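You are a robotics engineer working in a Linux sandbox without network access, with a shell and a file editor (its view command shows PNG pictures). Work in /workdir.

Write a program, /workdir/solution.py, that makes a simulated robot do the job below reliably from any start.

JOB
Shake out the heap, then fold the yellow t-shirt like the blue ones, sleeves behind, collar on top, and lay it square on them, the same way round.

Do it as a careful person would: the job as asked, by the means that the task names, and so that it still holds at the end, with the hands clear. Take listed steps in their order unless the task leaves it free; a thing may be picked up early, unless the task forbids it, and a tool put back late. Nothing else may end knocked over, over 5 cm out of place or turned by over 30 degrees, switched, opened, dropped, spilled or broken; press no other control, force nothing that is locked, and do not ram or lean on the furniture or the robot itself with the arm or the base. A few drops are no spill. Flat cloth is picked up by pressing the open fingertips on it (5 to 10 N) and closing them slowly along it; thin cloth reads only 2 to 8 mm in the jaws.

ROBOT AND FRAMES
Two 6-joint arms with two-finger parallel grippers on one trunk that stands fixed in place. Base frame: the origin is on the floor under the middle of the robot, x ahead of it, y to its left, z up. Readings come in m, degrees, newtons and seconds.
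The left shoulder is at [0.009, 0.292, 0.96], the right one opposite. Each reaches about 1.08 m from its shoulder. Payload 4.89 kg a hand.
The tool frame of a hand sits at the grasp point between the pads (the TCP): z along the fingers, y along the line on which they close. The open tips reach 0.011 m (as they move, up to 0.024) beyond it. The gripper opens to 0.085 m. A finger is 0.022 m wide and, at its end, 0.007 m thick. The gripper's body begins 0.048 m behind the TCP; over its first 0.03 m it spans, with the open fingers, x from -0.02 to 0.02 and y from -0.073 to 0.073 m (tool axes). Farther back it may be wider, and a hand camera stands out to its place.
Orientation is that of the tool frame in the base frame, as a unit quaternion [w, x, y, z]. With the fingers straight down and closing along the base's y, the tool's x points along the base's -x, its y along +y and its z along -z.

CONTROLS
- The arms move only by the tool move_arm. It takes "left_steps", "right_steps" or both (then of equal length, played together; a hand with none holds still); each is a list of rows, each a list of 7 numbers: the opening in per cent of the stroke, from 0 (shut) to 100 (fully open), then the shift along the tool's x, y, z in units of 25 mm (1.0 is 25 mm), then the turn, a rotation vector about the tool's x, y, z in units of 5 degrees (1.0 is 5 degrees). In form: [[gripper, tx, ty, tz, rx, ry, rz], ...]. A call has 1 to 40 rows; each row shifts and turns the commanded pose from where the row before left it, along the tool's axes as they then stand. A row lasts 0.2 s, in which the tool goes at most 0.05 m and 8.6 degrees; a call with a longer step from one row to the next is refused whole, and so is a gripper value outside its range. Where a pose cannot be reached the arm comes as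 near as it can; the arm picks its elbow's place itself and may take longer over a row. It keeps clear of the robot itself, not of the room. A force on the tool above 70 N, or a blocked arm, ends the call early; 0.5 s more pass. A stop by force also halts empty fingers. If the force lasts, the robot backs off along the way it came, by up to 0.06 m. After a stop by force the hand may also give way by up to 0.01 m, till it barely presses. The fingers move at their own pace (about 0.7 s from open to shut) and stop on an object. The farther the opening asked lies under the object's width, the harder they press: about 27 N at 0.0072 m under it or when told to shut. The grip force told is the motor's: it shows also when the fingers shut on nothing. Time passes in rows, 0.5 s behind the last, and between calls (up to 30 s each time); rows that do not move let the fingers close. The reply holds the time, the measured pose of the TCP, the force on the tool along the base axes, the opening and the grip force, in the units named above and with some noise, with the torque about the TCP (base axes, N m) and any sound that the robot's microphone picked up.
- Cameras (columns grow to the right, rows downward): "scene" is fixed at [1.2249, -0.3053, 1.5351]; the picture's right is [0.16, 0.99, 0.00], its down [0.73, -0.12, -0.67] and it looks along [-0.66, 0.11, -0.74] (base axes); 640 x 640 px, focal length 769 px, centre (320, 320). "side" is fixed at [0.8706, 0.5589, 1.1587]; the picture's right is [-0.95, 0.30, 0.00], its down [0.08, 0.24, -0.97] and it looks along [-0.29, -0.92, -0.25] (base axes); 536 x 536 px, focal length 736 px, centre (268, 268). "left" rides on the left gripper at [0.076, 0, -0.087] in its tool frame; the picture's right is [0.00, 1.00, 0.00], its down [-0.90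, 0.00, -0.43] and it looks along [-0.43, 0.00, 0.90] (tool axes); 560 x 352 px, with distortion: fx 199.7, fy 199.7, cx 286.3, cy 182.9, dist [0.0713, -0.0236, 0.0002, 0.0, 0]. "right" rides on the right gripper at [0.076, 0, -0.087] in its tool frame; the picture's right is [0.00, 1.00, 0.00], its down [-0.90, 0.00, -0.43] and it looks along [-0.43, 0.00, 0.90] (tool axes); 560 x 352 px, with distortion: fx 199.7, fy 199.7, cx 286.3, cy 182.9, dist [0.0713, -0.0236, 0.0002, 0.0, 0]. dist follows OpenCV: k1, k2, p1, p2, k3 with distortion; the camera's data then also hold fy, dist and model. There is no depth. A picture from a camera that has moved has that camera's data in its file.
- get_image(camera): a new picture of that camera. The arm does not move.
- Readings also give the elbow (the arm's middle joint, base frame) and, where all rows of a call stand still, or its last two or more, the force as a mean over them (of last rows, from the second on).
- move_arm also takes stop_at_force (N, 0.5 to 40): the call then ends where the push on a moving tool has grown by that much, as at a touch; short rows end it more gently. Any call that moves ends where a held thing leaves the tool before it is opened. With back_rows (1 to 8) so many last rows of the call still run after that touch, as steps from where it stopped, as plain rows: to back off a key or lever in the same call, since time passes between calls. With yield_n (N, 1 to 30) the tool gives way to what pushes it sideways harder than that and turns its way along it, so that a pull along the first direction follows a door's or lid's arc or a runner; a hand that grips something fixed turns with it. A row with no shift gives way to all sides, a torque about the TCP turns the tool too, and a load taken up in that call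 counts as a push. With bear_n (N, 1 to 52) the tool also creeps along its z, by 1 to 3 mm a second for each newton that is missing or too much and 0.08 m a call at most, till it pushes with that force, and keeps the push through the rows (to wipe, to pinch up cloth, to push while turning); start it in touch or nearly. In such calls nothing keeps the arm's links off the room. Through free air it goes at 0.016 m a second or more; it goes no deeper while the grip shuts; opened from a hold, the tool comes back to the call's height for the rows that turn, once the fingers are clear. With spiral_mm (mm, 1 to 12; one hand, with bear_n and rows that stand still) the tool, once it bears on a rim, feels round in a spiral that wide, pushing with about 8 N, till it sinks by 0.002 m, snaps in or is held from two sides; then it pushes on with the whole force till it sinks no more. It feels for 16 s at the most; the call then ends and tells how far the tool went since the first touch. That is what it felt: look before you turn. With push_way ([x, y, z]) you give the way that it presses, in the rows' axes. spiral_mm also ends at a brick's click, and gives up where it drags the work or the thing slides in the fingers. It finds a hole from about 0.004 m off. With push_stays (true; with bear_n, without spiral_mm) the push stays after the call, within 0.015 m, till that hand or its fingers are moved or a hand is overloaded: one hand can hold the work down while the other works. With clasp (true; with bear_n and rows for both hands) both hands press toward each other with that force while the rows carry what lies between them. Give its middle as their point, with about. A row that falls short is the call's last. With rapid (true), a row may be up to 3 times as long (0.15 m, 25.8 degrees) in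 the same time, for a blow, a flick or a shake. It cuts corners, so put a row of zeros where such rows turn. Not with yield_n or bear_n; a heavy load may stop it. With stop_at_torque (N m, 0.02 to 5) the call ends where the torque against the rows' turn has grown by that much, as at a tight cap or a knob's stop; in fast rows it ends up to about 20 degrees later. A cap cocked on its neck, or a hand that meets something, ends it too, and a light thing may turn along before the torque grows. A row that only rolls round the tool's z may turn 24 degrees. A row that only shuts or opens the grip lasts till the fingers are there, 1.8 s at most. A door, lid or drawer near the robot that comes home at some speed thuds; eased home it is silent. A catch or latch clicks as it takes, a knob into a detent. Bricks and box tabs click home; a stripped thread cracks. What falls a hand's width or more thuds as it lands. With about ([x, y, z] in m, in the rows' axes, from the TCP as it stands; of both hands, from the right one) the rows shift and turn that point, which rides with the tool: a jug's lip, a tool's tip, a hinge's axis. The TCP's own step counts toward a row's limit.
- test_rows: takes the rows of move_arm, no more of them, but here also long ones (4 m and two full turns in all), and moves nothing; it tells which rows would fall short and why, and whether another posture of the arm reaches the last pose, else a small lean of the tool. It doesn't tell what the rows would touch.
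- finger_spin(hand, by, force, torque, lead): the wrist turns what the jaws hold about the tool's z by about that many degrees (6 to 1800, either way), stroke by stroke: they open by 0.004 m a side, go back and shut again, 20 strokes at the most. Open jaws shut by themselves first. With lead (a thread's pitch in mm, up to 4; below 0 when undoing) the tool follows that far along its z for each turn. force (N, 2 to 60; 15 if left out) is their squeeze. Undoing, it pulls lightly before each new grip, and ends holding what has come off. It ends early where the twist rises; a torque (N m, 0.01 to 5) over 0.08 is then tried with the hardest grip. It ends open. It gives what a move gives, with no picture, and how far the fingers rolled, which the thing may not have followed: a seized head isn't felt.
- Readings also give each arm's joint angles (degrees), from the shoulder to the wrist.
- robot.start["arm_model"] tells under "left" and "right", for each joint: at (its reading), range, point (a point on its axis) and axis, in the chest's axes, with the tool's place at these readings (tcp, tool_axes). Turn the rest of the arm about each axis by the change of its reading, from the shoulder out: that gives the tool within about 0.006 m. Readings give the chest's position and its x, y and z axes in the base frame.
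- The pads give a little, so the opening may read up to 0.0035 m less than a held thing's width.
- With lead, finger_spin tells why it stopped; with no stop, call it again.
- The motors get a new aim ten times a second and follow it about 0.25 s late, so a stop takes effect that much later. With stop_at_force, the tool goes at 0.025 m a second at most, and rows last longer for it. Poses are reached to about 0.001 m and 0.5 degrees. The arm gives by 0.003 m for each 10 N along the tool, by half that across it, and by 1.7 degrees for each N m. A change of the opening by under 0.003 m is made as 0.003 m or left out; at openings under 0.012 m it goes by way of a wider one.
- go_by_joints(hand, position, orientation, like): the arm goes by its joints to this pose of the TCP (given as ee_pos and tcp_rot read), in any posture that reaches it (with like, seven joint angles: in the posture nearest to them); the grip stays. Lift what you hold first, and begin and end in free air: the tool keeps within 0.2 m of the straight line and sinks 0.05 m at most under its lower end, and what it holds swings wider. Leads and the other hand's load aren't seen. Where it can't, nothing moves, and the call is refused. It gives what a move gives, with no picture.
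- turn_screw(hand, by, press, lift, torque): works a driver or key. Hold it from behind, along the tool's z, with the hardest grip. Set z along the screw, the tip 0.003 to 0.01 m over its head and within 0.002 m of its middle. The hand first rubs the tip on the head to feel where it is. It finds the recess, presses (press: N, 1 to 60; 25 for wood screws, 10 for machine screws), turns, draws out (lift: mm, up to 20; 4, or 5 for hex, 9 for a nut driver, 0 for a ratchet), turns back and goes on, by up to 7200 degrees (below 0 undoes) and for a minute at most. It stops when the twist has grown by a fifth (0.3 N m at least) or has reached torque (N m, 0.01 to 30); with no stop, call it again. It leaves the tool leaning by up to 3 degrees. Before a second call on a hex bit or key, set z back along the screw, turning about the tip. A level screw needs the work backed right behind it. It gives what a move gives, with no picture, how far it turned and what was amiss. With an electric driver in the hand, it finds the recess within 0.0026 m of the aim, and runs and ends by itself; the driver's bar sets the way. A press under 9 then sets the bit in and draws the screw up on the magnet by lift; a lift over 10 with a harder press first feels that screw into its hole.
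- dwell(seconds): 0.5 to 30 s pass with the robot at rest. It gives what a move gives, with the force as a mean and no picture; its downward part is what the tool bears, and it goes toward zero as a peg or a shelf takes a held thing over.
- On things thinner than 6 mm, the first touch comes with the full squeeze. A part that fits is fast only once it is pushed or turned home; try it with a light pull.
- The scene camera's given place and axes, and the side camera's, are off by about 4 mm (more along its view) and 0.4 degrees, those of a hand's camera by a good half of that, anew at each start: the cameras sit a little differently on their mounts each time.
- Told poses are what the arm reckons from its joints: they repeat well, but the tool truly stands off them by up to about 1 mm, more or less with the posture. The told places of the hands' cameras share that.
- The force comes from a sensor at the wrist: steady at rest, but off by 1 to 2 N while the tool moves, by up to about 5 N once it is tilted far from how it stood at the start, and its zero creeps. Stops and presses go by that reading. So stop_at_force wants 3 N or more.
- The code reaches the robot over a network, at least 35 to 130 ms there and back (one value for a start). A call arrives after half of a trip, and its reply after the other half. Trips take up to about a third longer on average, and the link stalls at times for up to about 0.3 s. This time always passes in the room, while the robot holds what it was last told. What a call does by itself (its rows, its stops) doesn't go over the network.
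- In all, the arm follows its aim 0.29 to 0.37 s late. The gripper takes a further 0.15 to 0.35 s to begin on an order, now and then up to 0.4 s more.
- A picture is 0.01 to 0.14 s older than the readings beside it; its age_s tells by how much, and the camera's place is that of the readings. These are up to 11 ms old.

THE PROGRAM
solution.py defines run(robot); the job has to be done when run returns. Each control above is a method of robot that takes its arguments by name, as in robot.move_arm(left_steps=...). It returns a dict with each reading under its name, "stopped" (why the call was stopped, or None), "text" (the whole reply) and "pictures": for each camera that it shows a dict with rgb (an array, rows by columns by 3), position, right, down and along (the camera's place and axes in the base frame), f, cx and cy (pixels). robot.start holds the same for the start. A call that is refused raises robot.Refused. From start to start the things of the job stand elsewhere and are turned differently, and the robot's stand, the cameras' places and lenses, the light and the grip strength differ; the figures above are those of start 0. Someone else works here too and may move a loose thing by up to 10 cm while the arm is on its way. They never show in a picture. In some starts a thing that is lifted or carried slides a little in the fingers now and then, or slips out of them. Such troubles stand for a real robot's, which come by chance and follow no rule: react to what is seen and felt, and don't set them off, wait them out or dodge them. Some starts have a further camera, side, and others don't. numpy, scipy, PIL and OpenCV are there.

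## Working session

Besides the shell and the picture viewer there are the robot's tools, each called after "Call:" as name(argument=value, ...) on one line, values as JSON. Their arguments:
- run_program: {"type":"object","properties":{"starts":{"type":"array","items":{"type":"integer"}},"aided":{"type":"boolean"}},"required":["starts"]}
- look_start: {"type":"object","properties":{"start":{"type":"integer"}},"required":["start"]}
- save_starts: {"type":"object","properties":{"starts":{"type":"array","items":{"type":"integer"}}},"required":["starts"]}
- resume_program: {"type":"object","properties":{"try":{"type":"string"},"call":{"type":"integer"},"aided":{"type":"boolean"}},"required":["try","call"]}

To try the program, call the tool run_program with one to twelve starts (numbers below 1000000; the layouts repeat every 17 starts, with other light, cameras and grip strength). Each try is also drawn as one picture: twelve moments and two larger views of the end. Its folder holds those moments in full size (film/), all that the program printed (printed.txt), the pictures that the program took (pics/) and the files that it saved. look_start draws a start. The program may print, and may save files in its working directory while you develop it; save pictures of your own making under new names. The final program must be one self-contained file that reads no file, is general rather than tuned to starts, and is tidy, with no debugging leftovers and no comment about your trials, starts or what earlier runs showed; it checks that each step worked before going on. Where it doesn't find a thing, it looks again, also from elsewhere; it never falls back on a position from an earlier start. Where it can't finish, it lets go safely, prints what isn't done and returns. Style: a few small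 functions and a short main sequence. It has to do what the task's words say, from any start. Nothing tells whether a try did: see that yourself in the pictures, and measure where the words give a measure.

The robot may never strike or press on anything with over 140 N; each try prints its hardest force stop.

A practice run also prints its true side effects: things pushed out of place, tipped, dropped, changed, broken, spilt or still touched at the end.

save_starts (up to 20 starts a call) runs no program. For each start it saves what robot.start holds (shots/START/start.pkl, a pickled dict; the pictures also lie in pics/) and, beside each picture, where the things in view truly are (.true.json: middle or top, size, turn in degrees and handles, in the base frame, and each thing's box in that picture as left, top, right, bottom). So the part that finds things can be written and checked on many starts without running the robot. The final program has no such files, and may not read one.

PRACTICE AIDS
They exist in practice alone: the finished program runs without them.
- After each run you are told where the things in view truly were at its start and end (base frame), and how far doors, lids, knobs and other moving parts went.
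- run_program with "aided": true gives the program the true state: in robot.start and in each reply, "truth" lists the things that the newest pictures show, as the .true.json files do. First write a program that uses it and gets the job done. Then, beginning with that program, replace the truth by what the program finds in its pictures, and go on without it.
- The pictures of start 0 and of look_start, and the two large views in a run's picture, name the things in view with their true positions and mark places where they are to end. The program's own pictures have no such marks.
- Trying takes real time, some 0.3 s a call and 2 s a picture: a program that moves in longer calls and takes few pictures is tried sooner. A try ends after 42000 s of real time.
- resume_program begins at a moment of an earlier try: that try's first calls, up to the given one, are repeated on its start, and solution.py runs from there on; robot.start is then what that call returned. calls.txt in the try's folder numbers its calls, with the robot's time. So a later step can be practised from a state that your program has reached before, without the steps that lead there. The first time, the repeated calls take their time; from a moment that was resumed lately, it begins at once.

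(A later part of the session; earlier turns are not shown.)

```bash
cd /workdir; ls; ls dev runs 2>/dev/null; cat dev/variants.py; cat dev/job.py
```

```text
dev
pics
runs
shots
solution.py
start0
dev:
build.sh
core.py
devlog.py
evalpile.py
exp1.py
exp2.py
exp3.py
job.py
kin.py
lib0.py
mock.py
mock2.py
mockall.py
old_job1.py
old_skills1.py
reach.py
reach2.py
skills.py
tops.py
util.py
variants.py
vision.py

runs:
002_start0
003_start0
003_start2
003_start7
004_start0
004_start1
004_start10
004_start12
004_start15
004_start16
004_start2
004_start4
004_start5
004_start7
004_start8
004_start9
005_start0
005_start1
005_start10
005_start12
005_start15
005_start16
005_start2
005_start4
005_start5
005_start7
005_start8
005_start9
def F(seq, taper=0.005, su=0.31, **kw): return dict(seq=seq, taper=taper, su=su, kw=kw)
VARIANTS = {
 0: dict(flaps=[F("HS"), F("Sh")], half=2),
 7: dict(flaps=[F("HS", taper=0.012), F("HS", taper=0.012, su=0.33)], hem="cross", fling=1, scoop=0),
 4: dict(flaps=[F("Sh"), F("Sh", su=0.28)], fling=1, bite=0.044),
 5: dict(flaps=[F("HS", rise=0.55), F("HS", bite=0.02)], hem="cross"),
 10: dict(flaps=[F("QS"), F("HS", tilt=25)], half=2, lay_tilt=25),
 12: dict(flaps=[F("HS", wipe=0.04), F("Sh", wipe=0.04)], short=0.035),
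 15: dict(flaps=[F("HA"), F("HT")], hem="cross", half_rise=0.3, lay_tilt=-20),
 16: dict(flaps=[F("HS"), F("HS")]),
}
RESUME = {82.4: dict(stage=2, lane=0.424, flaps=[F("HS"), F("Sh")], pile=(dict(middle=np.array([0.375,0.06]), along=toward(24), length=0.214, width=0.18, outline=np.zeros((1,2))), None))}


# ---------------------------------------------------------------- the job

UPRIGHT = dict(lean=(0, 0))


def survey(arms):
    pictures = look(arms, (0.6, -0.05), left=above((0.55, 0.3), 0.58), right=above((0.55, -0.15), 0.58))
    heap = GRID[footprint(pictures, 0.03)].mean(0)
    return next((p for p in map(pile_in, pictures[::-1]) if p), None) or find_pile(arms, pictures), heap


def find_pile(arms, pictures):
    for _ in range(3):
        views = [from_above(picture, PILE_HEIGHT) for picture in pictures]
        blue = pieces(np.any([colours(rgb)["blue"] & seen for rgb, seen in views], 0), 0.008)
        if not blue:
            break
        place = GRID[blue[0]].mean(0)
        pictures = look(arms, place, right=above(place - (0.02, 0), 0.42))
        pile = pile_in(pictures[0])
        if pile:
            return pile
    raise Trouble("the blue shirts are not to be seen")


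def lane_beside(pile):
    """The line to the left of the pile on which the spread shirt, sleeves near and hem far, has room."""
    x, y = pile["outline"].T
    least = np.max(y + np.where(x < 0.52, 0.225, 0.172))
    return max(0.2, least, min(0.48, least + 0.03))


def corner_spot(corner, inset=0.028, opening=0.034):
    return dict(at=corner["at"] + inset * corner["inward"], way=left_of(corner["inward"]), slide=0.005, play=80, height=0.003, opening=opening)


def farthest(arms, y, span, height, yaws, most):
    """How far ahead, up to most, both hands get abreast."""
    for x in np.arange(most, 0.6, -0.01):
        goal = abreast(x, y, height, span, lean=np.zeros(2))
        if best_postures({h: lean_options(dict(goal[h], yaw=yaws[h]), LEANS[np.hypot(*LEANS.T) < 44]) for h in HANDS}, arms.blocks)[1]:
            break
    return x


def shake_out(arms, heap, lane):
    pictures = look(arms, heap, left=above(heap + (-0.08, 0.13), 0.33), right=above(heap + (-0.03, -0.15), 0.33))
    corners = corners_of(footprint(pictures))
    pair = max(((a, b) for a in corners for b in corners if a["at"][1] > b["at"][1]),
               key=lambda p: np.linalg.norm(p[0]["at"] - p[1]["at"]) * (0.5 + p[0]["likeness"]) * (0.5 + p[1]["likeness"]))
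    log("corners", pair)
    spots = {hand: corner_spot(corner) for hand, corner in zip(HANDS, pair)}
    pinch(arms, spots, hover(arms, spots, 0.14))
    hang = abreast(0.6, lane, 0.44, span_of(arms) + 0.06, **UPRIGHT)
    for hand, corner, other in zip(HANDS, pair, (-90, 90)):
        hang[hand]["yaw"] = np.clip(arms.pose[hand]["yaw"] + wrap(other - heading(corner["inward"])), -90, 110)
    arms.move({h: dict(at=arms.at(h) + (-0.04, 0, 0.28)) for h in HANDS}, hang)
    span = stretch(arms)
    high, low = (dict(abreast(0.6, lane, height, span), rigid=True) for height in (0.44, 0.33))
    arms.move(low, low, high, high, low, low, high, high, rapid=True)
    arms.move(abreast(0.67, lane, 0.31, span, **UPRIGHT), abreast(0.365, lane, 0.025, span, **UPRIGHT))
    release(arms, HANDS, (0, 0), opening=0.045)


def see_shirt(arms, place):
    picture, = look(arms, place, left=above(place + np.array([-0.05, 0]), 0.56))
    return footprint([picture])


def lay_out(arms, lane):
    a, b, along = find_hem(see_shirt(arms, np.array([0.5, lane])))
    ends = sorted((a, b), key=lambda p: -p[1])
    spots = {}
    for hand, end, other in zip(HANDS, ends, ends[::-1]):
        if V.get("hem") == "cross":
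            spots[hand] = edge_spot(end + 0.016 * along, unit(other - end), play=50)
        else:
            spots[hand] = dict(edge_spot(end + 0.015 * unit(other - end), along, play=50), yaw=-90)
    pinch(arms, spots)
    span = span_of(arms) + V.get("hem_extra", 0.0)
    yaws = {h: arms.pose[h]["yaw"] + wrap(90 - heading(ends[0] - ends[1])) for h in HANDS}
    limit = farthest(arms, lane, span, 0.009, yaws, 0.79)
    end = min(0.755, limit - 0.005)
    log("hem end", end)
    hang = abreast(end - 0.44, lane, 0.47, span, **UPRIGHT)
    for hand in HANDS:
        hang[hand]["yaw"] = yaws[hand]
    arms.move(abreast(arms.at("left")[0] - 0.08, lane, 0.25, span, **UPRIGHT), hang)
    if V.get("fling"):
        arms.move(abreast(end - 0.06, lane, 0.035, span, **UPRIGHT), rapid=True)
    else:
        arms.move(dict(abreast(end - 0.45, lane, 0.42, span, **UPRIGHT), rows=2), abreast(end - 0.06, lane, 0.035, span, **UPRIGHT))
    arms.move(dict(abreast(end, lane, 0.009, span, **UPRIGHT), step=0.03))
    release(arms, HANDS, (1, 0), wipe=min(0.02, limit - end - 0.004))


def extent(mask, origin, way, band=0.011):
    """How far the mask reaches from origin along way, within band of that line."""
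    cells = GRID[mask] - origin
    return (cells[np.abs(cells @ left_of(way)) < band] @ way).max() + CELL / 2


def fold_sides(arms, place, width):
    mask = see_shirt(arms, place)
    a, b, along = find_hem(mask)
    hem = (a + b) / 2
    hem = hem + left_of(along) * np.mean([s * extent(mask, hem + 0.12 * along, s * left_of(along)) for s in (1, -1)])
    for k, side in enumerate((1, -1)):
        out = side * left_of(along)
        var = V["flaps"][k]
        for name in var["seq"]:
            u = dict(H=0.02, h=0.02, Q=0.07, M=0.19, S=var.get("su", 0.31), A=0.265, T=0.35)[name]
            if name == "h":
                cells = GRID[mask] - hem
                u = max(0.0, (cells @ along)[np.argmax(cells @ (out - along))]) + 0.02
            v = extent(mask, hem + u * along, out)
            line = width / 2 - (var.get("taper", 0.005) if name in "HhQ" else 0)
            log("flap", side, name, "u", u, "v", v, "line", line)
            turn_over(arms, dict(left=hem + u * along + v * out), -out, v - line, shift=dict(H=0.012, h=0.015 - u).get(name, 0) * along,
                      top=0.02 if name in "SAT" else 0.013, **var.get("kw", {}))
            mask = see_shirt(arms, place)
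    return hem, along, mask


def fold_half(arms, hem, along, mask):
    length = extent(mask, hem, along, 0.08)
    points = dict(left=hem) if V.get("half", 1) == 1 else {h: hem + s * 0.062 * left_of(along) for h, s in zip(HANDS, (-1, 1))}
    edges = {h: p + 0.05 * along - along * extent(mask, p + 0.05 * along, -along) for h, p in points.items()}
    pull = max(0, 0.8 - hem[0])
    log("half", length, edges, pull)
    turn_over(arms, edges, along, (length - V.get("short", 0.02)) / 2, bite=V.get("half_bite", 0.03), top=0.022, rise=V.get("half_rise", 0.4), pull=pull)
    return hem + (0.75 * length - pull) * along


def stack(arms, place, along):
    picture, = look(arms, place, left=above(place, 0.42))
    mask = footprint([picture], 0.012)
    pile = find_pile(arms, [picture])
    cells = GRID[mask]
    axes = np.c_[along, left_of(along)]
    low, high = np.percentile(cells @ axes, [0.5, 99.5], axis=0)
    middle = axes @ (low + high) / 2
    log("packet", middle, high - low, "pile", pile["middle"], pile["along"])
    bite, grab = V.get("bite", 0.034), V.get("grab", 0.064)
    spots = {}
    for hand, side in zip(HANDS, (-1, 1)):
        line = middle + side * grab * left_of(along)
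        spots[hand] = dict(edge_spot(line + extent(mask, line, along) * along, -along, bite, 0.006), tilt=-V.get("scoop", 8) * along, yaw=90 * side)
    pinch(arms, spots)
    turn = wrap(heading(pile["along"]) - heading(-along))
    held = {h: dict(arms.pose[h], local=(arms.at(h)[:2] - middle) @ axes) for h in HANDS}
    def over_pile(back, height):
        return {h: dict(at=above(pile["middle"] + (p["local"][0] - back) * pile["along"] - p["local"][1] * left_of(pile["along"]), PILE_HEIGHT + height),
                        yaw=p["yaw"] + turn, lean=-V.get("lay_tilt", 0) * pile["along"] * (height < 0.1)) for h, p in held.items()}
    arms.move({h: dict(at=arms.at(h) + np.append(-0.1 * along, 0.17), **UPRIGHT) for h in HANDS},
              {h: dict(at=arms.at(h) + np.append(-0.12 * along, 0.31), **UPRIGHT) for h in HANDS})
    arms.picture("left")
    arms.move(over_pile(0.215, 0.27))
    arms.picture("scene")
    arms.move(dict(over_pile(0.215, 0.21), step=0.03), dict(over_pile(0.035, 0.035), step=0.03), dict(over_pile(0.003, 0.012), step=0.02))
    arms.picture("scene")
    release(arms, HANDS, pile["along"], wipe=0.03, opening=0.026)
    look(arms, pile["middle"], right=above(pile["middle"] - (0.02, 0), 0.36))
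    look(arms, pile["middle"], left=above(pile["middle"] + (0, 0.3), 0.2))
    arms.picture("scene")


def run(robot):
    setup(robot)  # DEV
    arms = Arms(robot)
    try:
        pile, heap = V["pile"] if "pile" in V else survey(arms)
        log("pile", pile["middle"], pile["along"], pile["length"], pile["width"], "heap", heap)
        half = np.array([pile["length"], pile["width"]]) / 2
        arms.blocks = [(pile["middle"], pile["along"], half, TABLE + PILE_HEIGHT)]
        lane = lane_beside(pile)
        lane = V.get("lane", lane)
        log("lane", lane)
        if V.get("stage", 0) < 1: shake_out(arms, heap, lane)
        if V.get("stage", 0) < 2: lay_out(arms, lane)
        hem, along, mask = fold_sides(arms, np.array([0.56, lane]), V.get("width", 0.18))
        if V.get("stop") == "flaps": return
        stack(arms, fold_half(arms, hem, along, mask), along)
    except Trouble as trouble:
        print("trouble", trouble)
        arms.picture("left"); arms.picture("scene")
```

```bash
cd /workdir; cat dev/core.py dev/skills.py dev/devlog.py dev/build.sh
```

```text
"""Shake out the yellow t-shirt, fold it like the blue ones and lay it on them."""
import cv2
import numpy as np
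from scipy.spatial.transform import Rotation

HANDS = ("left", "right")
SHOULDER = {"left": np.array([0.06, 0.42, 0.96]), "right": np.array([0.06, -0.42, 0.96])}
PARK = {"left": (0.45, 0.80, 1.10), "right": (0.45, -0.35, 1.10)}
UP = np.array([0.0, 0.0, 1.0])
STROKE = 0.085          # widest opening of the jaws
TIP = 0.024             # from the TCP to the ends of the shut fingers
TABLE = 0.739           # height of the table top
HAND_BALLS = np.array([(0, 0, -0.19, 0.048), (0, 0, -0.145, 0.047), (0, 0, -0.1, 0.042), (0, 0.038, -0.055, 0.024),
                       (0, -0.038, -0.055, 0.024), (0, 0, -0.02, 0.018), (0.081, 0, -0.098, 0.026)])
LEANS = np.array([(a, b) for a in range(-60, 61, 6) for b in range(-60, 61, 6) if np.hypot(a, b) <= 60], float)


class Trouble(Exception):
    """A step did not work out."""


# ---------------------------------------------------------------- geometry

def unit(v):
    return v / np.maximum(np.linalg.norm(v, axis=-1, keepdims=True), 1e-9)


def heading(v):
    return np.degrees(np.arctan2(v[1], v[0]))


def toward(degrees):
    return np.stack([np.cos(np.radians(degrees)), np.sin(np.radians(degrees))], -1)


def left_of(v):
    return np.array([-v[1], v[0]])


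def wrap(degrees, period=360.0):
    return (degrees + period / 2) % period - period / 2


def above(xy, height):
    return np.array([xy[0], xy[1], TABLE + height])


def tool_axes(yaw, lean):
    """Fingers down, turned by yaw, with their tips swung by lean (degrees toward x and y)."""
    yaw, lean = np.atleast_1d(yaw), np.atleast_2d(lean)
    turn = Rotation.from_rotvec(yaw[:, None] * UP, degrees=True)
    swing = Rotation.from_rotvec(np.c_[lean[:, 1], -lean[:, 0], 0 * lean[:, 0]], degrees=True)
    return (swing * turn).as_matrix() @ np.diag([-1.0, 1.0, -1.0])


def yaw_and_lean(axes):
    z = axes[:, 2]
    lean = unit(z[:2]) * np.degrees(np.arccos(np.clip(-z[2], -1, 1)))
    return heading(-(tool_axes(0.0, lean)[0] @ np.diag([-1.0, 1.0, -1.0])).T @ axes[:, 0]), lean


# ---------------------------------------------------------------- arms

def arm_shape(hand, tip, yaw, lean):
    """Balls (x, y, z, radius) that enclose the arm in each given posture, and how far each is from the arm's limits."""
    axes = tool_axes(yaw, lean)
    side, base, z = (1 if hand == "left" else -1), SHOULDER[hand], axes[:, :, 2]
    tcp = tip - TIP * z
    wrist = tcp - 0.242 * z
    radius = np.linalg.norm((wrist - base)[:, :2], axis=1)
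    swing = heading((wrist - base).T) + side * np.degrees(np.arcsin(np.minimum(1, 0.134 / radius)))
    inward = side * np.cross(np.c_[toward(swing), 0 * swing], UP)
    ahead = unit(side * np.cross(inward, z))
    knuckle = wrist - 0.1 * ahead
    fore = knuckle - 0.134 * inward
    span = np.linalg.norm(fore - base, axis=1, keepdims=True)
    way = (fore - base) / span
    along = np.minimum((span ** 2 + 0.425 ** 2 - 0.392 ** 2) / (2 * span), 0.425)
    elbow = base + along * way + np.sqrt(0.425 ** 2 - along ** 2) * side * np.cross(inward, way)
    links = [(base + 0.07 * inward, base + 0.15 * inward, 2, 0.065), (base + 0.138 * inward, elbow + 0.138 * inward, 7, 0.06),
             (elbow, fore, 6, 0.05), (fore, knuckle, 3, 0.05), (1.4 * knuckle - 0.4 * wrist, wrist, 3, 0.05)]
    balls = [np.c_[a + t * (b - a), 0 * swing + size] for a, b, count, size in links for t in np.linspace(0, 1, count)]
    balls += [np.c_[tcp + axes @ ball[:3], 0 * swing + ball[3]] for ball in HAND_BALLS]
    roll = np.degrees(np.arccos(np.clip(-(axes[:, :, 0] * ahead).sum(1), -1, 1)))
    return np.stack(balls, 1), np.minimum.reduce([0.811 - span[:, 0], radius - 0.28, (170 - roll) / 500])


def clearance(balls, blocks):
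    """How far the balls stay from the table and from blocks (middle, direction, half sizes, top)."""
    gap = balls[..., 2] - TABLE
    for middle, along, half, top in blocks:
        beside = np.maximum(np.abs((balls[..., :2] - middle) @ np.c_[along, left_of(along)]) - half, 0)
        gap = np.minimum(gap, np.hypot(np.linalg.norm(beside, axis=-1), np.maximum(balls[..., 2] - top, 0)))
    return (gap - balls[..., 3]).min(-1) - 0.004


def best_postures(options, blocks):
    """The cheapest pair of postures that the arms reach clear of each other, and whether there is such a pair.

    options[hand] holds arrays of equal length under at, yaw, lean and cost."""
    balls, cost = {}, {}
    for hand, option in options.items():
        balls[hand], slack = arm_shape(hand, option["at"], option["yaw"], option["lean"])
        slack = np.minimum(slack, clearance(balls[hand], blocks))
        cost[hand] = option["cost"] + np.where(slack < 0, 1e6 - 1e7 * slack, 0)
    total = cost["left"][:, None] + cost["right"]
    best, best_cost = None, np.inf
    for chunk in np.split(np.argsort(total, axis=None)[:4000], [1, 30, 200, 600, 1200, 2000, 3000]):
        if len(chunk) == 0 or total.flat[chunk[0]] >= best_cost:
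            break
        i, j = np.unravel_index(chunk, total.shape)
        a, b = balls["left"][i][:, :, None], balls["right"][j][:, None]
        gap = (np.linalg.norm(a[..., :3] - b[..., :3], axis=-1) - a[..., 3] - b[..., 3]).min((1, 2)) - 0.02
        costs = total[i, j] + np.where(gap < 0, 1e6 - 1e7 * gap, 0)
        if costs.min() < best_cost:
            best, best_cost = dict(left=i[costs.argmin()], right=j[costs.argmin()]), costs.min()
    return {h: {key: options[h][key][k] for key in ("at", "yaw", "lean")} for h, k in best.items()}, best_cost < 1e6


def lean_options(pose, others=LEANS[:0]):
    leans = np.vstack([pose["lean"], others])
    count = len(leans)
    return dict(at=np.tile(pose["at"], (count, 1)), yaw=np.full(count, pose["yaw"]), lean=leans, cost=((leans - pose["lean"]) ** 2).sum(1))


def with_reachable_leans(poses, free, blocks):
    """The poses, with the hands named in free leaned as little off their wish as reach and clearance allow."""
    for others in (LEANS[:0], LEANS):
        found, feasible = best_postures({h: lean_options(poses[h], others if h in free else LEANS[:0]) for h in HANDS}, blocks)
        if feasible:
            break
    if not feasible: log("   infeasible", {h: np.round(poses[h]["at"], 3) for h in HANDS})  # DEV
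    return {hand: dict(poses[hand], lean=found[hand]["lean"]) for hand in HANDS}


def blend(a, b, t):
    return {h: {key: a[h][key] + t * (b[h][key] - a[h][key]) for key in a[h]} for h in HANDS}


def tcp_pose(pose):
    axes = tool_axes(pose["yaw"], pose["lean"])[0]
    return pose["at"] - TIP * axes[:, 2], axes


def row_between(a, b):
    (p, r), (q, s) = tcp_pose(a), tcp_pose(b)
    turn = Rotation.from_matrix(r.T @ s).as_rotvec(degrees=True)
    return [float(v) for v in (np.clip(100 * b["grip"] / STROKE, 0, 100), *(r.T @ (q - p) / 0.025), *(turn / 5))]


def rows_needed(a, b, step, turn):
    rows = np.array([row_between(a[h], b[h]) for h in HANDS])
    most = max(np.linalg.norm(rows[:, 1:4], axis=1).max() * 0.025 / step, np.linalg.norm(rows[:, 4:], axis=1).max() * 5 / turn)
    return max(1, int(np.ceil(most)))


class Arms:
    """Both arms. A pose holds at (the fingertips' place), yaw, lean and grip (the opening)."""

    def __init__(self, robot):
        self.robot, self.reply, self.blocks = robot, robot.start, []
        self.pose = {h: dict(self.measured(h), grip=min(STROKE, robot.start[h + "_width"])) for h in HANDS}

    def measured(self, hand):
        axes = Rotation.from_quat(np.roll(self.reply[hand + "_tcp_rot"], -1)).as_matrix()
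        yaw, lean = yaw_and_lean(axes)
        return dict(at=self.reply[hand + "_ee_pos"] + TIP * axes[:, 2], yaw=yaw, lean=lean)

    def at(self, hand):
        return self.pose[hand]["at"].copy()

    def force(self, hand):
        return np.array(self.reply[hand + "_ft_force"])

    def holds(self, hand):
        return self.pose[hand]["grip"] == 0 and self.reply[hand + "_width"] > 0.0012

    def choose(self, options):
        """The best of the options for the hands named there; the other hand counts as parked."""
        parked = {h: lean_options(dict(at=PARK[h], yaw=0.0, lean=np.zeros(2))) for h in HANDS}
        found, feasible = best_postures({**parked, **options}, self.blocks)
        for hand, pose in found.items():
            outward = heading(pose["at"] - SHOULDER[hand]) + (10 if hand == "left" else -10)
            pose["yaw"] = outward + wrap(pose["yaw"] - outward)
        return found, feasible

    def plan(self, stops, scale):
        """The poses of both hands after each row."""
        path = [self.pose]
        for stop in stops:
            start, free = path[-1], [h for h in HANDS if h in stop and not stop.get("rigid")]
            goal = {h: dict(start[h], **{k: np.array(v, float) for k, v in stop.get(h, {}).items()}) for h in HANDS}
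            goal = with_reachable_leans(goal, free, self.blocks)
            if not stop.get("ramp"):
                start = {h: dict(start[h], grip=goal[h]["grip"]) for h in HANDS}
            count = max(stop.get("rows", 1), rows_needed(start, goal, scale * stop.get("step", 0.046), scale * 7.8))
            for k in range(1, count + 1):
                last, pose = path[-1], with_reachable_leans(blend(start, goal, k / count), free, self.blocks)
                parts = rows_needed(last, pose, scale * 0.049, scale * 8.4)
                path += [blend(last, pose, i / parts) for i in range(1, parts + 1)]
        return path

    def move(self, *stops, **options):
        """Go through the stops: each gives what changes for each hand, and perhaps rows, step, ramp or rigid."""
        path = self.plan(stops, 3 if options.get("rapid") else 1)
        hands = [h for h in HANDS if any(h in stop for stop in stops)]
        most = 6 if "stop_at_force" in options else 12 if any(map(self.holds, HANDS)) else 40
        size = int(np.ceil((len(path) - 1) / np.ceil((len(path) - 1) / most)))
        for first in range(0, len(path) - 1, size):
            part = path[first:first + size + 1]
            rows = {h + "_steps": [row_between(a[h], b[h]) for a, b in zip(part, part[1:])] for h in hands}
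            self.reply = self.robot.move_arm(**rows, **options)
            self.pose, astray = dict(part[-1]), False
            for hand in hands:
                wanted, seen = self.pose[hand], self.measured(hand)
                miss = np.linalg.norm(seen["at"] - wanted["at"])
                if miss > 0.002 or "bear_n" in options:
                    self.pose[hand] = dict(wanted, at=seen["at"] - 0.0003 * self.force(hand) * ("bear_n" in options))
                if abs(wrap(seen["yaw"] - wanted["yaw"])) + np.linalg.norm(seen["lean"] - wanted["lean"]) > 2:
                    self.pose[hand] = dict(self.pose[hand], yaw=wanted["yaw"] + wrap(seen["yaw"] - wanted["yaw"]), lean=seen["lean"])
                astray |= miss > 0.025
            log_move(self, len(part) - 1, hands)  # DEV
            if "stop_at_force" in options and self.reply["stopped"]:
                return
            if astray or self.reply["stopped"]:
                raise Trouble(self.reply["stopped"] or "an arm fell short of its goal")

    def picture(self, camera):
        reply = self.robot.get_image(camera=camera)
        log_picture(reply, camera)  # DEV
        return reply["pictures"][camera]


# ---------------------------------------------------------------- what the hands do

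def view_options(hand, eye, target):
    """Postures that put the hand's camera at or near eye, with target in the free part of its picture."""
    options = []
    for short in (0.0, 0.04, 0.08, 0.14):
        place = eye + short * unit((SHOULDER[hand] - eye) * [1, 1, 0])
        aim = unit(target - place)
        for yaw in range(-180, 180, 30):
            lean = unit(aim[:2]) * np.degrees(np.arccos(-aim[2])) - 7 * toward(yaw)
            tip = place - tool_axes(yaw, lean)[0] @ [0.076, 0, -0.087 - TIP]
            options.append((tip, yaw, lean, abs(yaw) + 5000 * short))
    return dict(zip(("at", "yaw", "lean", "cost"), map(np.array, zip(*options))))


def look(arms, target, **eyes):
    """Pictures of a place on the table from the given eyes, one for each hand named; the other hand parks."""
    poses, _ = arms.choose({hand: view_options(hand, eye, above(target, 0)) for hand, eye in eyes.items()})
    arms.move({hand: dict(pose, grip=STROKE) for hand, pose in poses.items()})
    return [arms.picture(hand) for hand in eyes]


def edge_spot(edge, inward, bite=0.026, height=0.002, play=0):
    """One finger is to stand still on the cloth, bite inside its edge; the other sweeps the edge up to it."""
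    return dict(at=edge + (bite - 0.002) * inward, way=inward, slide=bite / 2, play=play, height=height, opening=bite + 0.004)


def pinch_options(spot):
    """Postures from which the jaws shut on the spot as they slide along its way, give or take its play."""
    options = []
    for turn in np.arange(-spot["play"], spot["play"] + 1, 10):
        start = above(spot["at"] - spot["slide"] * toward(heading(spot["way"]) + turn), spot["height"])
        for yaw in heading(spot["way"]) + turn + np.array([-90, 90]):
            for lean in range(-45, 46, 5):
                swing = lean * toward(yaw)
                edge = np.append(np.sign(lean) * 0.009 * np.cos(np.radians(lean)) * toward(yaw), 0.0095 * abs(np.sin(np.radians(lean))))
                cost = (swing ** 2).sum() + 0.2 * turn ** 2 + (5 * abs(wrap(yaw - spot["yaw"])) if "yaw" in spot else 0.2 * abs(wrap(yaw)))
                options.append((start + edge, wrap(yaw), swing + spot.get("tilt", 0), cost))
    return dict(zip(("at", "yaw", "lean", "cost"), map(np.array, zip(*options))))


def hover(arms, spots, height=0.07):
    """Bring the open fingers over the spots; gives the poses in which they will touch."""
    poses, feasible = arms.choose({hand: pinch_options(spot) for hand, spot in spots.items()})
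    if not feasible:
        raise Trouble("the cloth lies out of reach")
    over = {hand: dict(poses[hand], at=poses[hand]["at"] + height * UP, grip=spot["opening"]) for hand, spot in spots.items()}
    idle = {hand: poses[hand] for hand in HANDS if hand not in spots and np.linalg.norm(arms.at(hand) - PARK[hand]) > 0.01}
    arms.move({**over, **idle})
    return {hand: poses[hand] for hand in spots}


def pinch(arms, spots, poses=None):
    """Press the open fingertips on the cloth and shut them slowly along it."""
    poses = poses or hover(arms, spots)
    arms.move({h: dict(p, at=p["at"] + 0.018 * UP) for h, p in poses.items()},
              dict({h: dict(at=p["at"] + 0.001 * UP) for h, p in poses.items()}, rows=2, rigid=True))
    lines = {h: toward(pose["yaw"] + 90) for h, pose in poses.items()}
    slides = {h: np.append(np.copysign(spots[h]["slide"], line @ spots[h]["way"]) * line, 0) for h, line in lines.items()}
    arms.move(dict({h: {} for h in poses}, rows=2, rigid=True),
              dict({h: dict(at=arms.at(h) + slides[h], grip=0.0) for h in poses}, rows=4, ramp=True, rigid=True), bear_n=V.get("press", 6))
    if not all(arms.holds(hand) for hand in poses):
        raise Trouble("the fingers shut on nothing")


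def release(arms, hands, way, wipe=0.025, opening=0.018):
    """Open the fingers, stroke on along way so that the rear one lays the edge flat, and rise."""
    way = np.append(way, 0)
    arms.move(dict({h: dict(at=arms.at(h) + opening / 2 * way, grip=opening) for h in hands}, rows=3),
              dict({h: dict(at=arms.at(h) + (opening / 2 + wipe) * way) for h in hands}, rows=2),
              dict({h: dict(at=arms.at(h) + (opening / 2 + wipe) * way + 0.06 * UP) for h in hands}, rows=2))


def turn_over(arms, edges, way, reach, bite=0.026, top=0.013, shift=0, rise=0.4, wipe=0.025, tilt=0, pull=0):
    """Fold the cloth at these edge points (one for each hand) along way, about the line that lies reach from them."""
    pinch(arms, {hand: edge_spot(edge, way, bite) for hand, edge in edges.items()})
    start = {hand: dict(arms.pose[hand], at=arms.at(hand) - pull * np.append(way, -0.15)) for hand in edges}
    stops = [dict({hand: dict(at=start[hand]["at"]) for hand in edges}, step=0.025)] if pull else []
    for t in np.linspace(0, 1, 7)[1:]:
        stop = dict(step=0.035)
        for hand, edge in edges.items():
            travel = above(edge + (2 * reach - bite - 0.004 - pull) * way + shift, top) - start[hand]["at"]
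            arc = travel * (1 - np.cos(np.pi * t)) / 2 + rise * np.linalg.norm(travel) * np.sin(np.pi * t) * UP
            stop[hand] = dict(at=start[hand]["at"] + arc, lean=(1 - t) * start[hand]["lean"] - t * tilt * way)
        stops.append(stop)
    arms.move(*stops)
    release(arms, list(edges), way, wipe)


def abreast(x, y, height, span, **rest):
    return {hand: dict(rest, at=above((x, y + side * span / 2), height)) for hand, side in zip(HANDS, (1, -1))}


def span_of(arms):
    return np.linalg.norm(arms.at("left") - arms.at("right"))


def stretch(arms, most=0.56):
    """Draw the hands apart till the cloth between them is just taut."""
    x, y, z = (arms.at("left") + arms.at("right")) / 2
    while span_of(arms) < most - 0.01:
        arms.move(dict(abreast(x, y, z - TABLE, most), step=0.01), stop_at_force=3)
        if arms.force("right")[1] - arms.force("left")[1] > 3:
            break
    return span_of(arms) - 0.015

# ---------------------------------------------------------------- DEV
import time as _time, json as _json
V = {}
_T0 = _time.time()
_LOG = []
def log(*a):
    _LOG.append(" ".join(str(x) for x in a))
    if V.get("echo"): print(_LOG[-1])
    else: open("log.txt", "w").write("\n".join(_LOG) + "\n")
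def log_move(arms, n, hands):
    r = arms.reply
    extra = [l for l in r["text"].split("\n") if ("short" in l or "sound" in l or "heard" in l or "left the" in l)]
    log(f"[{_time.time()-_T0:5.0f}s {r['clock']:6.1f}] {n:2d}r", *(f"{h[0]}:{np.round(arms.measured(h)['at'],3).tolist()} y{arms.pose[h]['yaw']:.0f} l{np.round(arms.pose[h]['lean']).astype(int).tolist()} w{1000*r[h+'_width']:.1f} F{r[h+'_ft_force']}" for h in hands), r["stopped"] or "", *extra)
def log_picture(r, cam):
    for t in r.get("truth", []):
        if "yellow" in t["name"]: log("   truth", cam, {k: v for k, v in t.items() if k not in ("name", "box", "corners")}); break
    else: log("   pic", cam)
def setup(robot):
    np.set_printoptions(precision=3, suppress=True)
    key = tuple(np.round(robot.start["left_ee_pos"][:2], 2))
    s = min(SIGN, key=lambda k: np.linalg.norm(np.array(SIGN[k]) - robot.start["left_ee_pos"][:2]))
    c = robot.start['clock']
    V.update(VARIANTS.get(s, {}) if c < 1 else RESUME[min(RESUME, key=lambda k: abs(k - c))])
    log("layout", s, V)
SIGN = {0:(0.5544,0.0778),1:(0.5102,0.2322),2:(0.6504,0.2972),3:(0.5465,0.1252),4:(0.5397,0.1503),5:(0.5306,0.1812),6:(0.6447,0.352),7:(0.5521,0.0964),8:(0.5938,0.4006),9:(0.5279,0.1879),10:(0.6365,0.1334),11:(0.5311,0.1792),12:(0.5865,0.2935),13:(0.5302,0.1823),14:(0.5795,0.2581),15:(0.6367,0.1787),16:(0.4794,0.3541)}
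cd /workdir/dev; cat core.py vision.py skills.py job.py devlog.py variants.py > ../solution.py
```

```bash
cd /workdir; cat dev/vision.py; cat dev/tops.py
```

```text
# ---------------------------------------------------------------- seeing

PILE_HEIGHT = 0.042
CELL = 0.002
CORNER = np.array([0.1, -0.7])
GRID = CORNER + CELL * np.moveaxis(np.mgrid[:500, :1050], 0, -1).astype(np.float32)


def cell_of(xy):
    index = np.rint((np.asarray(xy) - CORNER) / CELL).astype(int)
    return np.clip(index[..., 0], 0, GRID.shape[0] - 1), np.clip(index[..., 1], 0, GRID.shape[1] - 1)


def disc(radius):
    size = 2 * int(round(radius / CELL)) + 1
    return cv2.getStructuringElement(cv2.MORPH_ELLIPSE, (size, size))


def morph(mask, operation, radius):
    return cv2.morphologyEx(mask.astype(np.uint8), operation, disc(radius)) > 0


def from_above(picture, height):
    """The picture laid on the grid at that height over the table, and where the view is not hidden by the own fingers."""
    offset = np.dstack([GRID, np.full(GRID.shape[:2], TABLE + height)]) - picture["position"]
    x, y, z = (offset @ picture[axis] for axis in ("right", "down", "along"))
    x, y = x / np.maximum(z, 0.01), y / np.maximum(z, 0.01)
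    r2 = np.minimum(x * x + y * y, 3.0)
    k1, k2, p1, p2, k3 = picture.get("dist", np.zeros(5))
    gain = 1 + r2 * (k1 + r2 * (k2 + r2 * k3))
    u = picture["f"] * (x * gain + 2 * p1 * x * y + p2 * (r2 + 2 * x * x)) + picture["cx"]
    v = picture.get("fy", picture["f"]) * (y * gain + p1 * (r2 + 2 * y * y) + 2 * p2 * x * y) + picture["cy"]
    rows, columns = picture["rgb"].shape[:2]
    seen = (z > 0.01) & (u > 1) & (u < columns - 2) & (v > 1) & (v < rows - 2)
    if "dist" in picture:
        seen &= (y < 0.12) | ((np.abs(x) < 0.3) & (y < 0.65))
    rgb = cv2.remap(picture["rgb"], u.astype(np.float32), v.astype(np.float32), cv2.INTER_LINEAR)
    return rgb.astype(np.float32), seen


def colours(rgb):
    """Masks of the yellow, red, green and blue cells."""
    r, g, b = np.moveaxis(rgb, -1, 0)
    top = rgb.max(-1) + 12
    return dict(yellow=((np.minimum(r, g) - b) / top > 0.2) & (r > 0.97 * g) & (g > 0.55 * r),
                red=((r - g) / top > 0.36) & ((r - b) / top > 0.4),
                green=((g - r) / top > 0.15) & ((g - b) / top > 0.2),
                blue=((b - r) / top > 0.38) & (g > r))


def pieces(mask, least):
    """The connected parts of at least that area, filled, the largest first."""
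    contours, _ = cv2.findContours(mask.astype(np.uint8), cv2.RETR_EXTERNAL, cv2.CHAIN_APPROX_NONE)
    contours = sorted((c for c in contours if cv2.contourArea(c) * CELL ** 2 > least), key=cv2.contourArea, reverse=True)
    return [cv2.drawContours(np.zeros(mask.shape, np.uint8), [c], 0, 1, -1) > 0 for c in contours]


def shirt_in(picture, height=0.003):
    """The cells that the shirt covers in this picture, those of its print, and the cells that the picture shows."""
    rgb, seen = from_above(picture, height)
    colour = {name: mask & seen for name, mask in colours(rgb).items()}
    cloth = morph(colour["yellow"] | colour["red"] | colour["green"], cv2.MORPH_CLOSE, 0.004)
    shirt = np.zeros_like(seen)
    for piece in pieces(cloth, 0.002):
        if colour["yellow"][piece].mean() > 0.6 and colour["green"][piece].mean() < 0.08:
            shirt |= piece
    return shirt, shirt & colour["red"], seen


def footprint(pictures, height=0.003):
    """The cells that are shirt in every picture that shows them; high parts, which shift from view to view, drop out."""
    views = [shirt_in(picture, height) for picture in pictures]
    somewhere = np.any([shirt for shirt, _, _ in views], 0)
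    found = pieces(somewhere & np.all([shirt | ~seen for shirt, _, seen in views], 0), 0.008)
    return found[0] if found else None


def outline(mask):
    """Points one cell apart round the mask, counter-clockwise."""
    contour = max(cv2.findContours(mask.astype(np.uint8), cv2.RETR_EXTERNAL, cv2.CHAIN_APPROX_NONE)[0], key=len)
    points = CORNER + CELL * contour[:, 0, ::-1]
    if np.sum(points[:, 0] * np.roll(points[:, 1], -1) - points[:, 1] * np.roll(points[:, 0], -1)) < 0:
        points = points[::-1]
    points = sum(np.roll(points, k, 0) for k in (-1, 0, 1)) / 3
    run = np.r_[0, np.cumsum(np.linalg.norm(np.diff(points, axis=0), axis=1))]
    marks = np.arange(0, run[-1], CELL)
    return np.c_[np.interp(marks, run, points[:, 0]), np.interp(marks, run, points[:, 1])]


def corners_of(mask):
    """The outline's outer corners: place, direction into the cloth, and likeness (0 to 1) to a sewn right angle."""
    points = outline(mask)
    def edge(near, far):
        return unit(np.roll(points, -far, 0) - np.roll(points, -near, 0))
    def turning(near, far):
        return wrap(heading(edge(near, far).T) - heading(edge(-far, -near).T))
    wide, close = turning(3, 15), turning(1, 6)
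    sharp = turning(0, 8)
    found = []
    for k in np.flatnonzero((sharp > 40) & np.all([sharp >= np.roll(sharp, s) for s in range(-8, 9)], 0)):
        likeness = np.exp(-((wide[k] - 90) / 30) ** 2 - ((close[k] - 75) / 45) ** 2)
        found.append(dict(at=points[k], inward=unit(edge(3, 15)[k] - edge(-15, -3)[k]), likeness=likeness))
    return found


def cover(mask, origin, along, u, v):
    """The share of a rectangle (ranges u along the direction and v to its left) that the mask covers."""
    a, b = np.meshgrid(np.arange(*u, 0.004), np.arange(*v, 0.004))
    return mask[cell_of(origin + a[..., None] * along + b[..., None] * left_of(along))].mean()


def find_hem(mask):
    """The two corners of a hem that lies out straight, and the direction from it toward the collar; or None."""
    best, best_score = None, 0.75
    corners = corners_of(mask)
    for a in corners:
        for b in corners:
            width = np.linalg.norm(a["at"] - b["at"])
            if 0.27 < width < 0.345:
                middle, along, half = (a["at"] + b["at"]) / 2, left_of(unit(b["at"] - a["at"])), width / 2
                inside = cover(mask, middle, along, (0.012, 0.07), (0.012 - half, half - 0.01))
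                beside = [cover(mask, middle, along, (0, 0.06), (s * (half + 0.028) - 0.01, s * (half + 0.028) + 0.01)) for s in (1, -1)]
                score = inside - cover(mask, middle, along, (-0.045, -0.022), (-half, half)) - np.mean(beside)
                if score > best_score:
                    best, best_score = (a["at"], b["at"], along), score
    return best


def rectangle_of(mask):
    """Middle, direction of the long side, length and width of the smallest rectangle round the mask."""
    middle, size, angle = cv2.minAreaRect(outline(mask).astype(np.float32))
    return np.array(middle), toward(angle if size[0] > size[1] else angle + 90), max(size) + CELL, min(size) + CELL


def pile_in(picture):
    """The pile's middle, direction toward its collar, length and width; None unless the picture shows all of it."""
    rgb, seen = from_above(picture, PILE_HEIGHT)
    for piece in pieces(morph(colours(rgb)["blue"] & seen, cv2.MORPH_OPEN, 0.004), 0.025):
        middle, along, length, width = rectangle_of(piece)
        if length < 0.3 and piece.sum() * CELL ** 2 > 0.8 * length * width and seen[morph(piece, cv2.MORPH_DILATE, 0.004)].all():
            shade = cv2.GaussianBlur(rgb.mean(-1), (0, 0), 1.2)
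            lines = np.hypot(*np.gradient(shade))
            ends = [cover(lines, middle, s * along, (length / 2 - 0.07, length / 2 - 0.03), (-0.05, 0.05)) for s in (1, -1)]
            return dict(middle=middle, along=along if ends[0] > ends[1] else -along, length=length, width=width, outline=outline(piece)[::5])
    return None

import sys,glob,os,numpy as np,cv2
from util import *
# usage: tops.py out.png cols res run[:idx,idx] ...   top views of the high left/right pictures
out,cols,res=sys.argv[1],int(sys.argv[2]),float(sys.argv[3]); ims=[]
for a in sys.argv[4:]:
    run,_,sel=a.partition(':')
    fs=sorted(glob.glob(f'/workdir/runs/{run}/pics/*_left.png')+glob.glob(f'/workdir/runs/{run}/pics/*_right.png'))
    for f in fs:
        n=int(os.path.basename(f)[:3]); p=load(f)
        if sel:
            if sel.startswith('>'):
                if n<=int(sel[1:]): continue
            elif str(n) not in sel.split(','): continue
        d=p['along']; 
        c=p['position'][:2]+ (p['position'][2]-0.74)*np.array(d[:2])/max(-d[2],.3)*0
        rgb=p['rgb'].astype(float); 
        big=top(p,0.742,0.1,1.1,-0.5,1.1,0.004).astype(float); m=(np.minimum(big[...,0],big[...,1])-big[...,2])/(big.max(-1)+12)>0.25
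        m&=big[...,0]>big[...,1]
        k,lab,st,cen=cv2.connectedComponentsWithStats(m.astype(np.uint8))
        if k>1:
            i=1+np.argmax(st[1:,4]); x,y,w,h=st[i,:4]; c=np.array([1.1-(y+h/2)*0.004,1.1-(x+w/2)*0.004])
        R=float(os.environ.get('R',0.28)); z=float(os.environ.get('Z',0.742))
        box=(c[0]-R,c[0]+R,c[1]-R,c[1]+R)
        im=grid(top(p,z,*box,res),*box,res)
        cv2.putText(im,f'{run} {os.path.basename(f)[:-4]}',(30,im.shape[0]-6),0,0.45,(0,0,255),1); ims.append(im)
montage(ims,cols,out)
```

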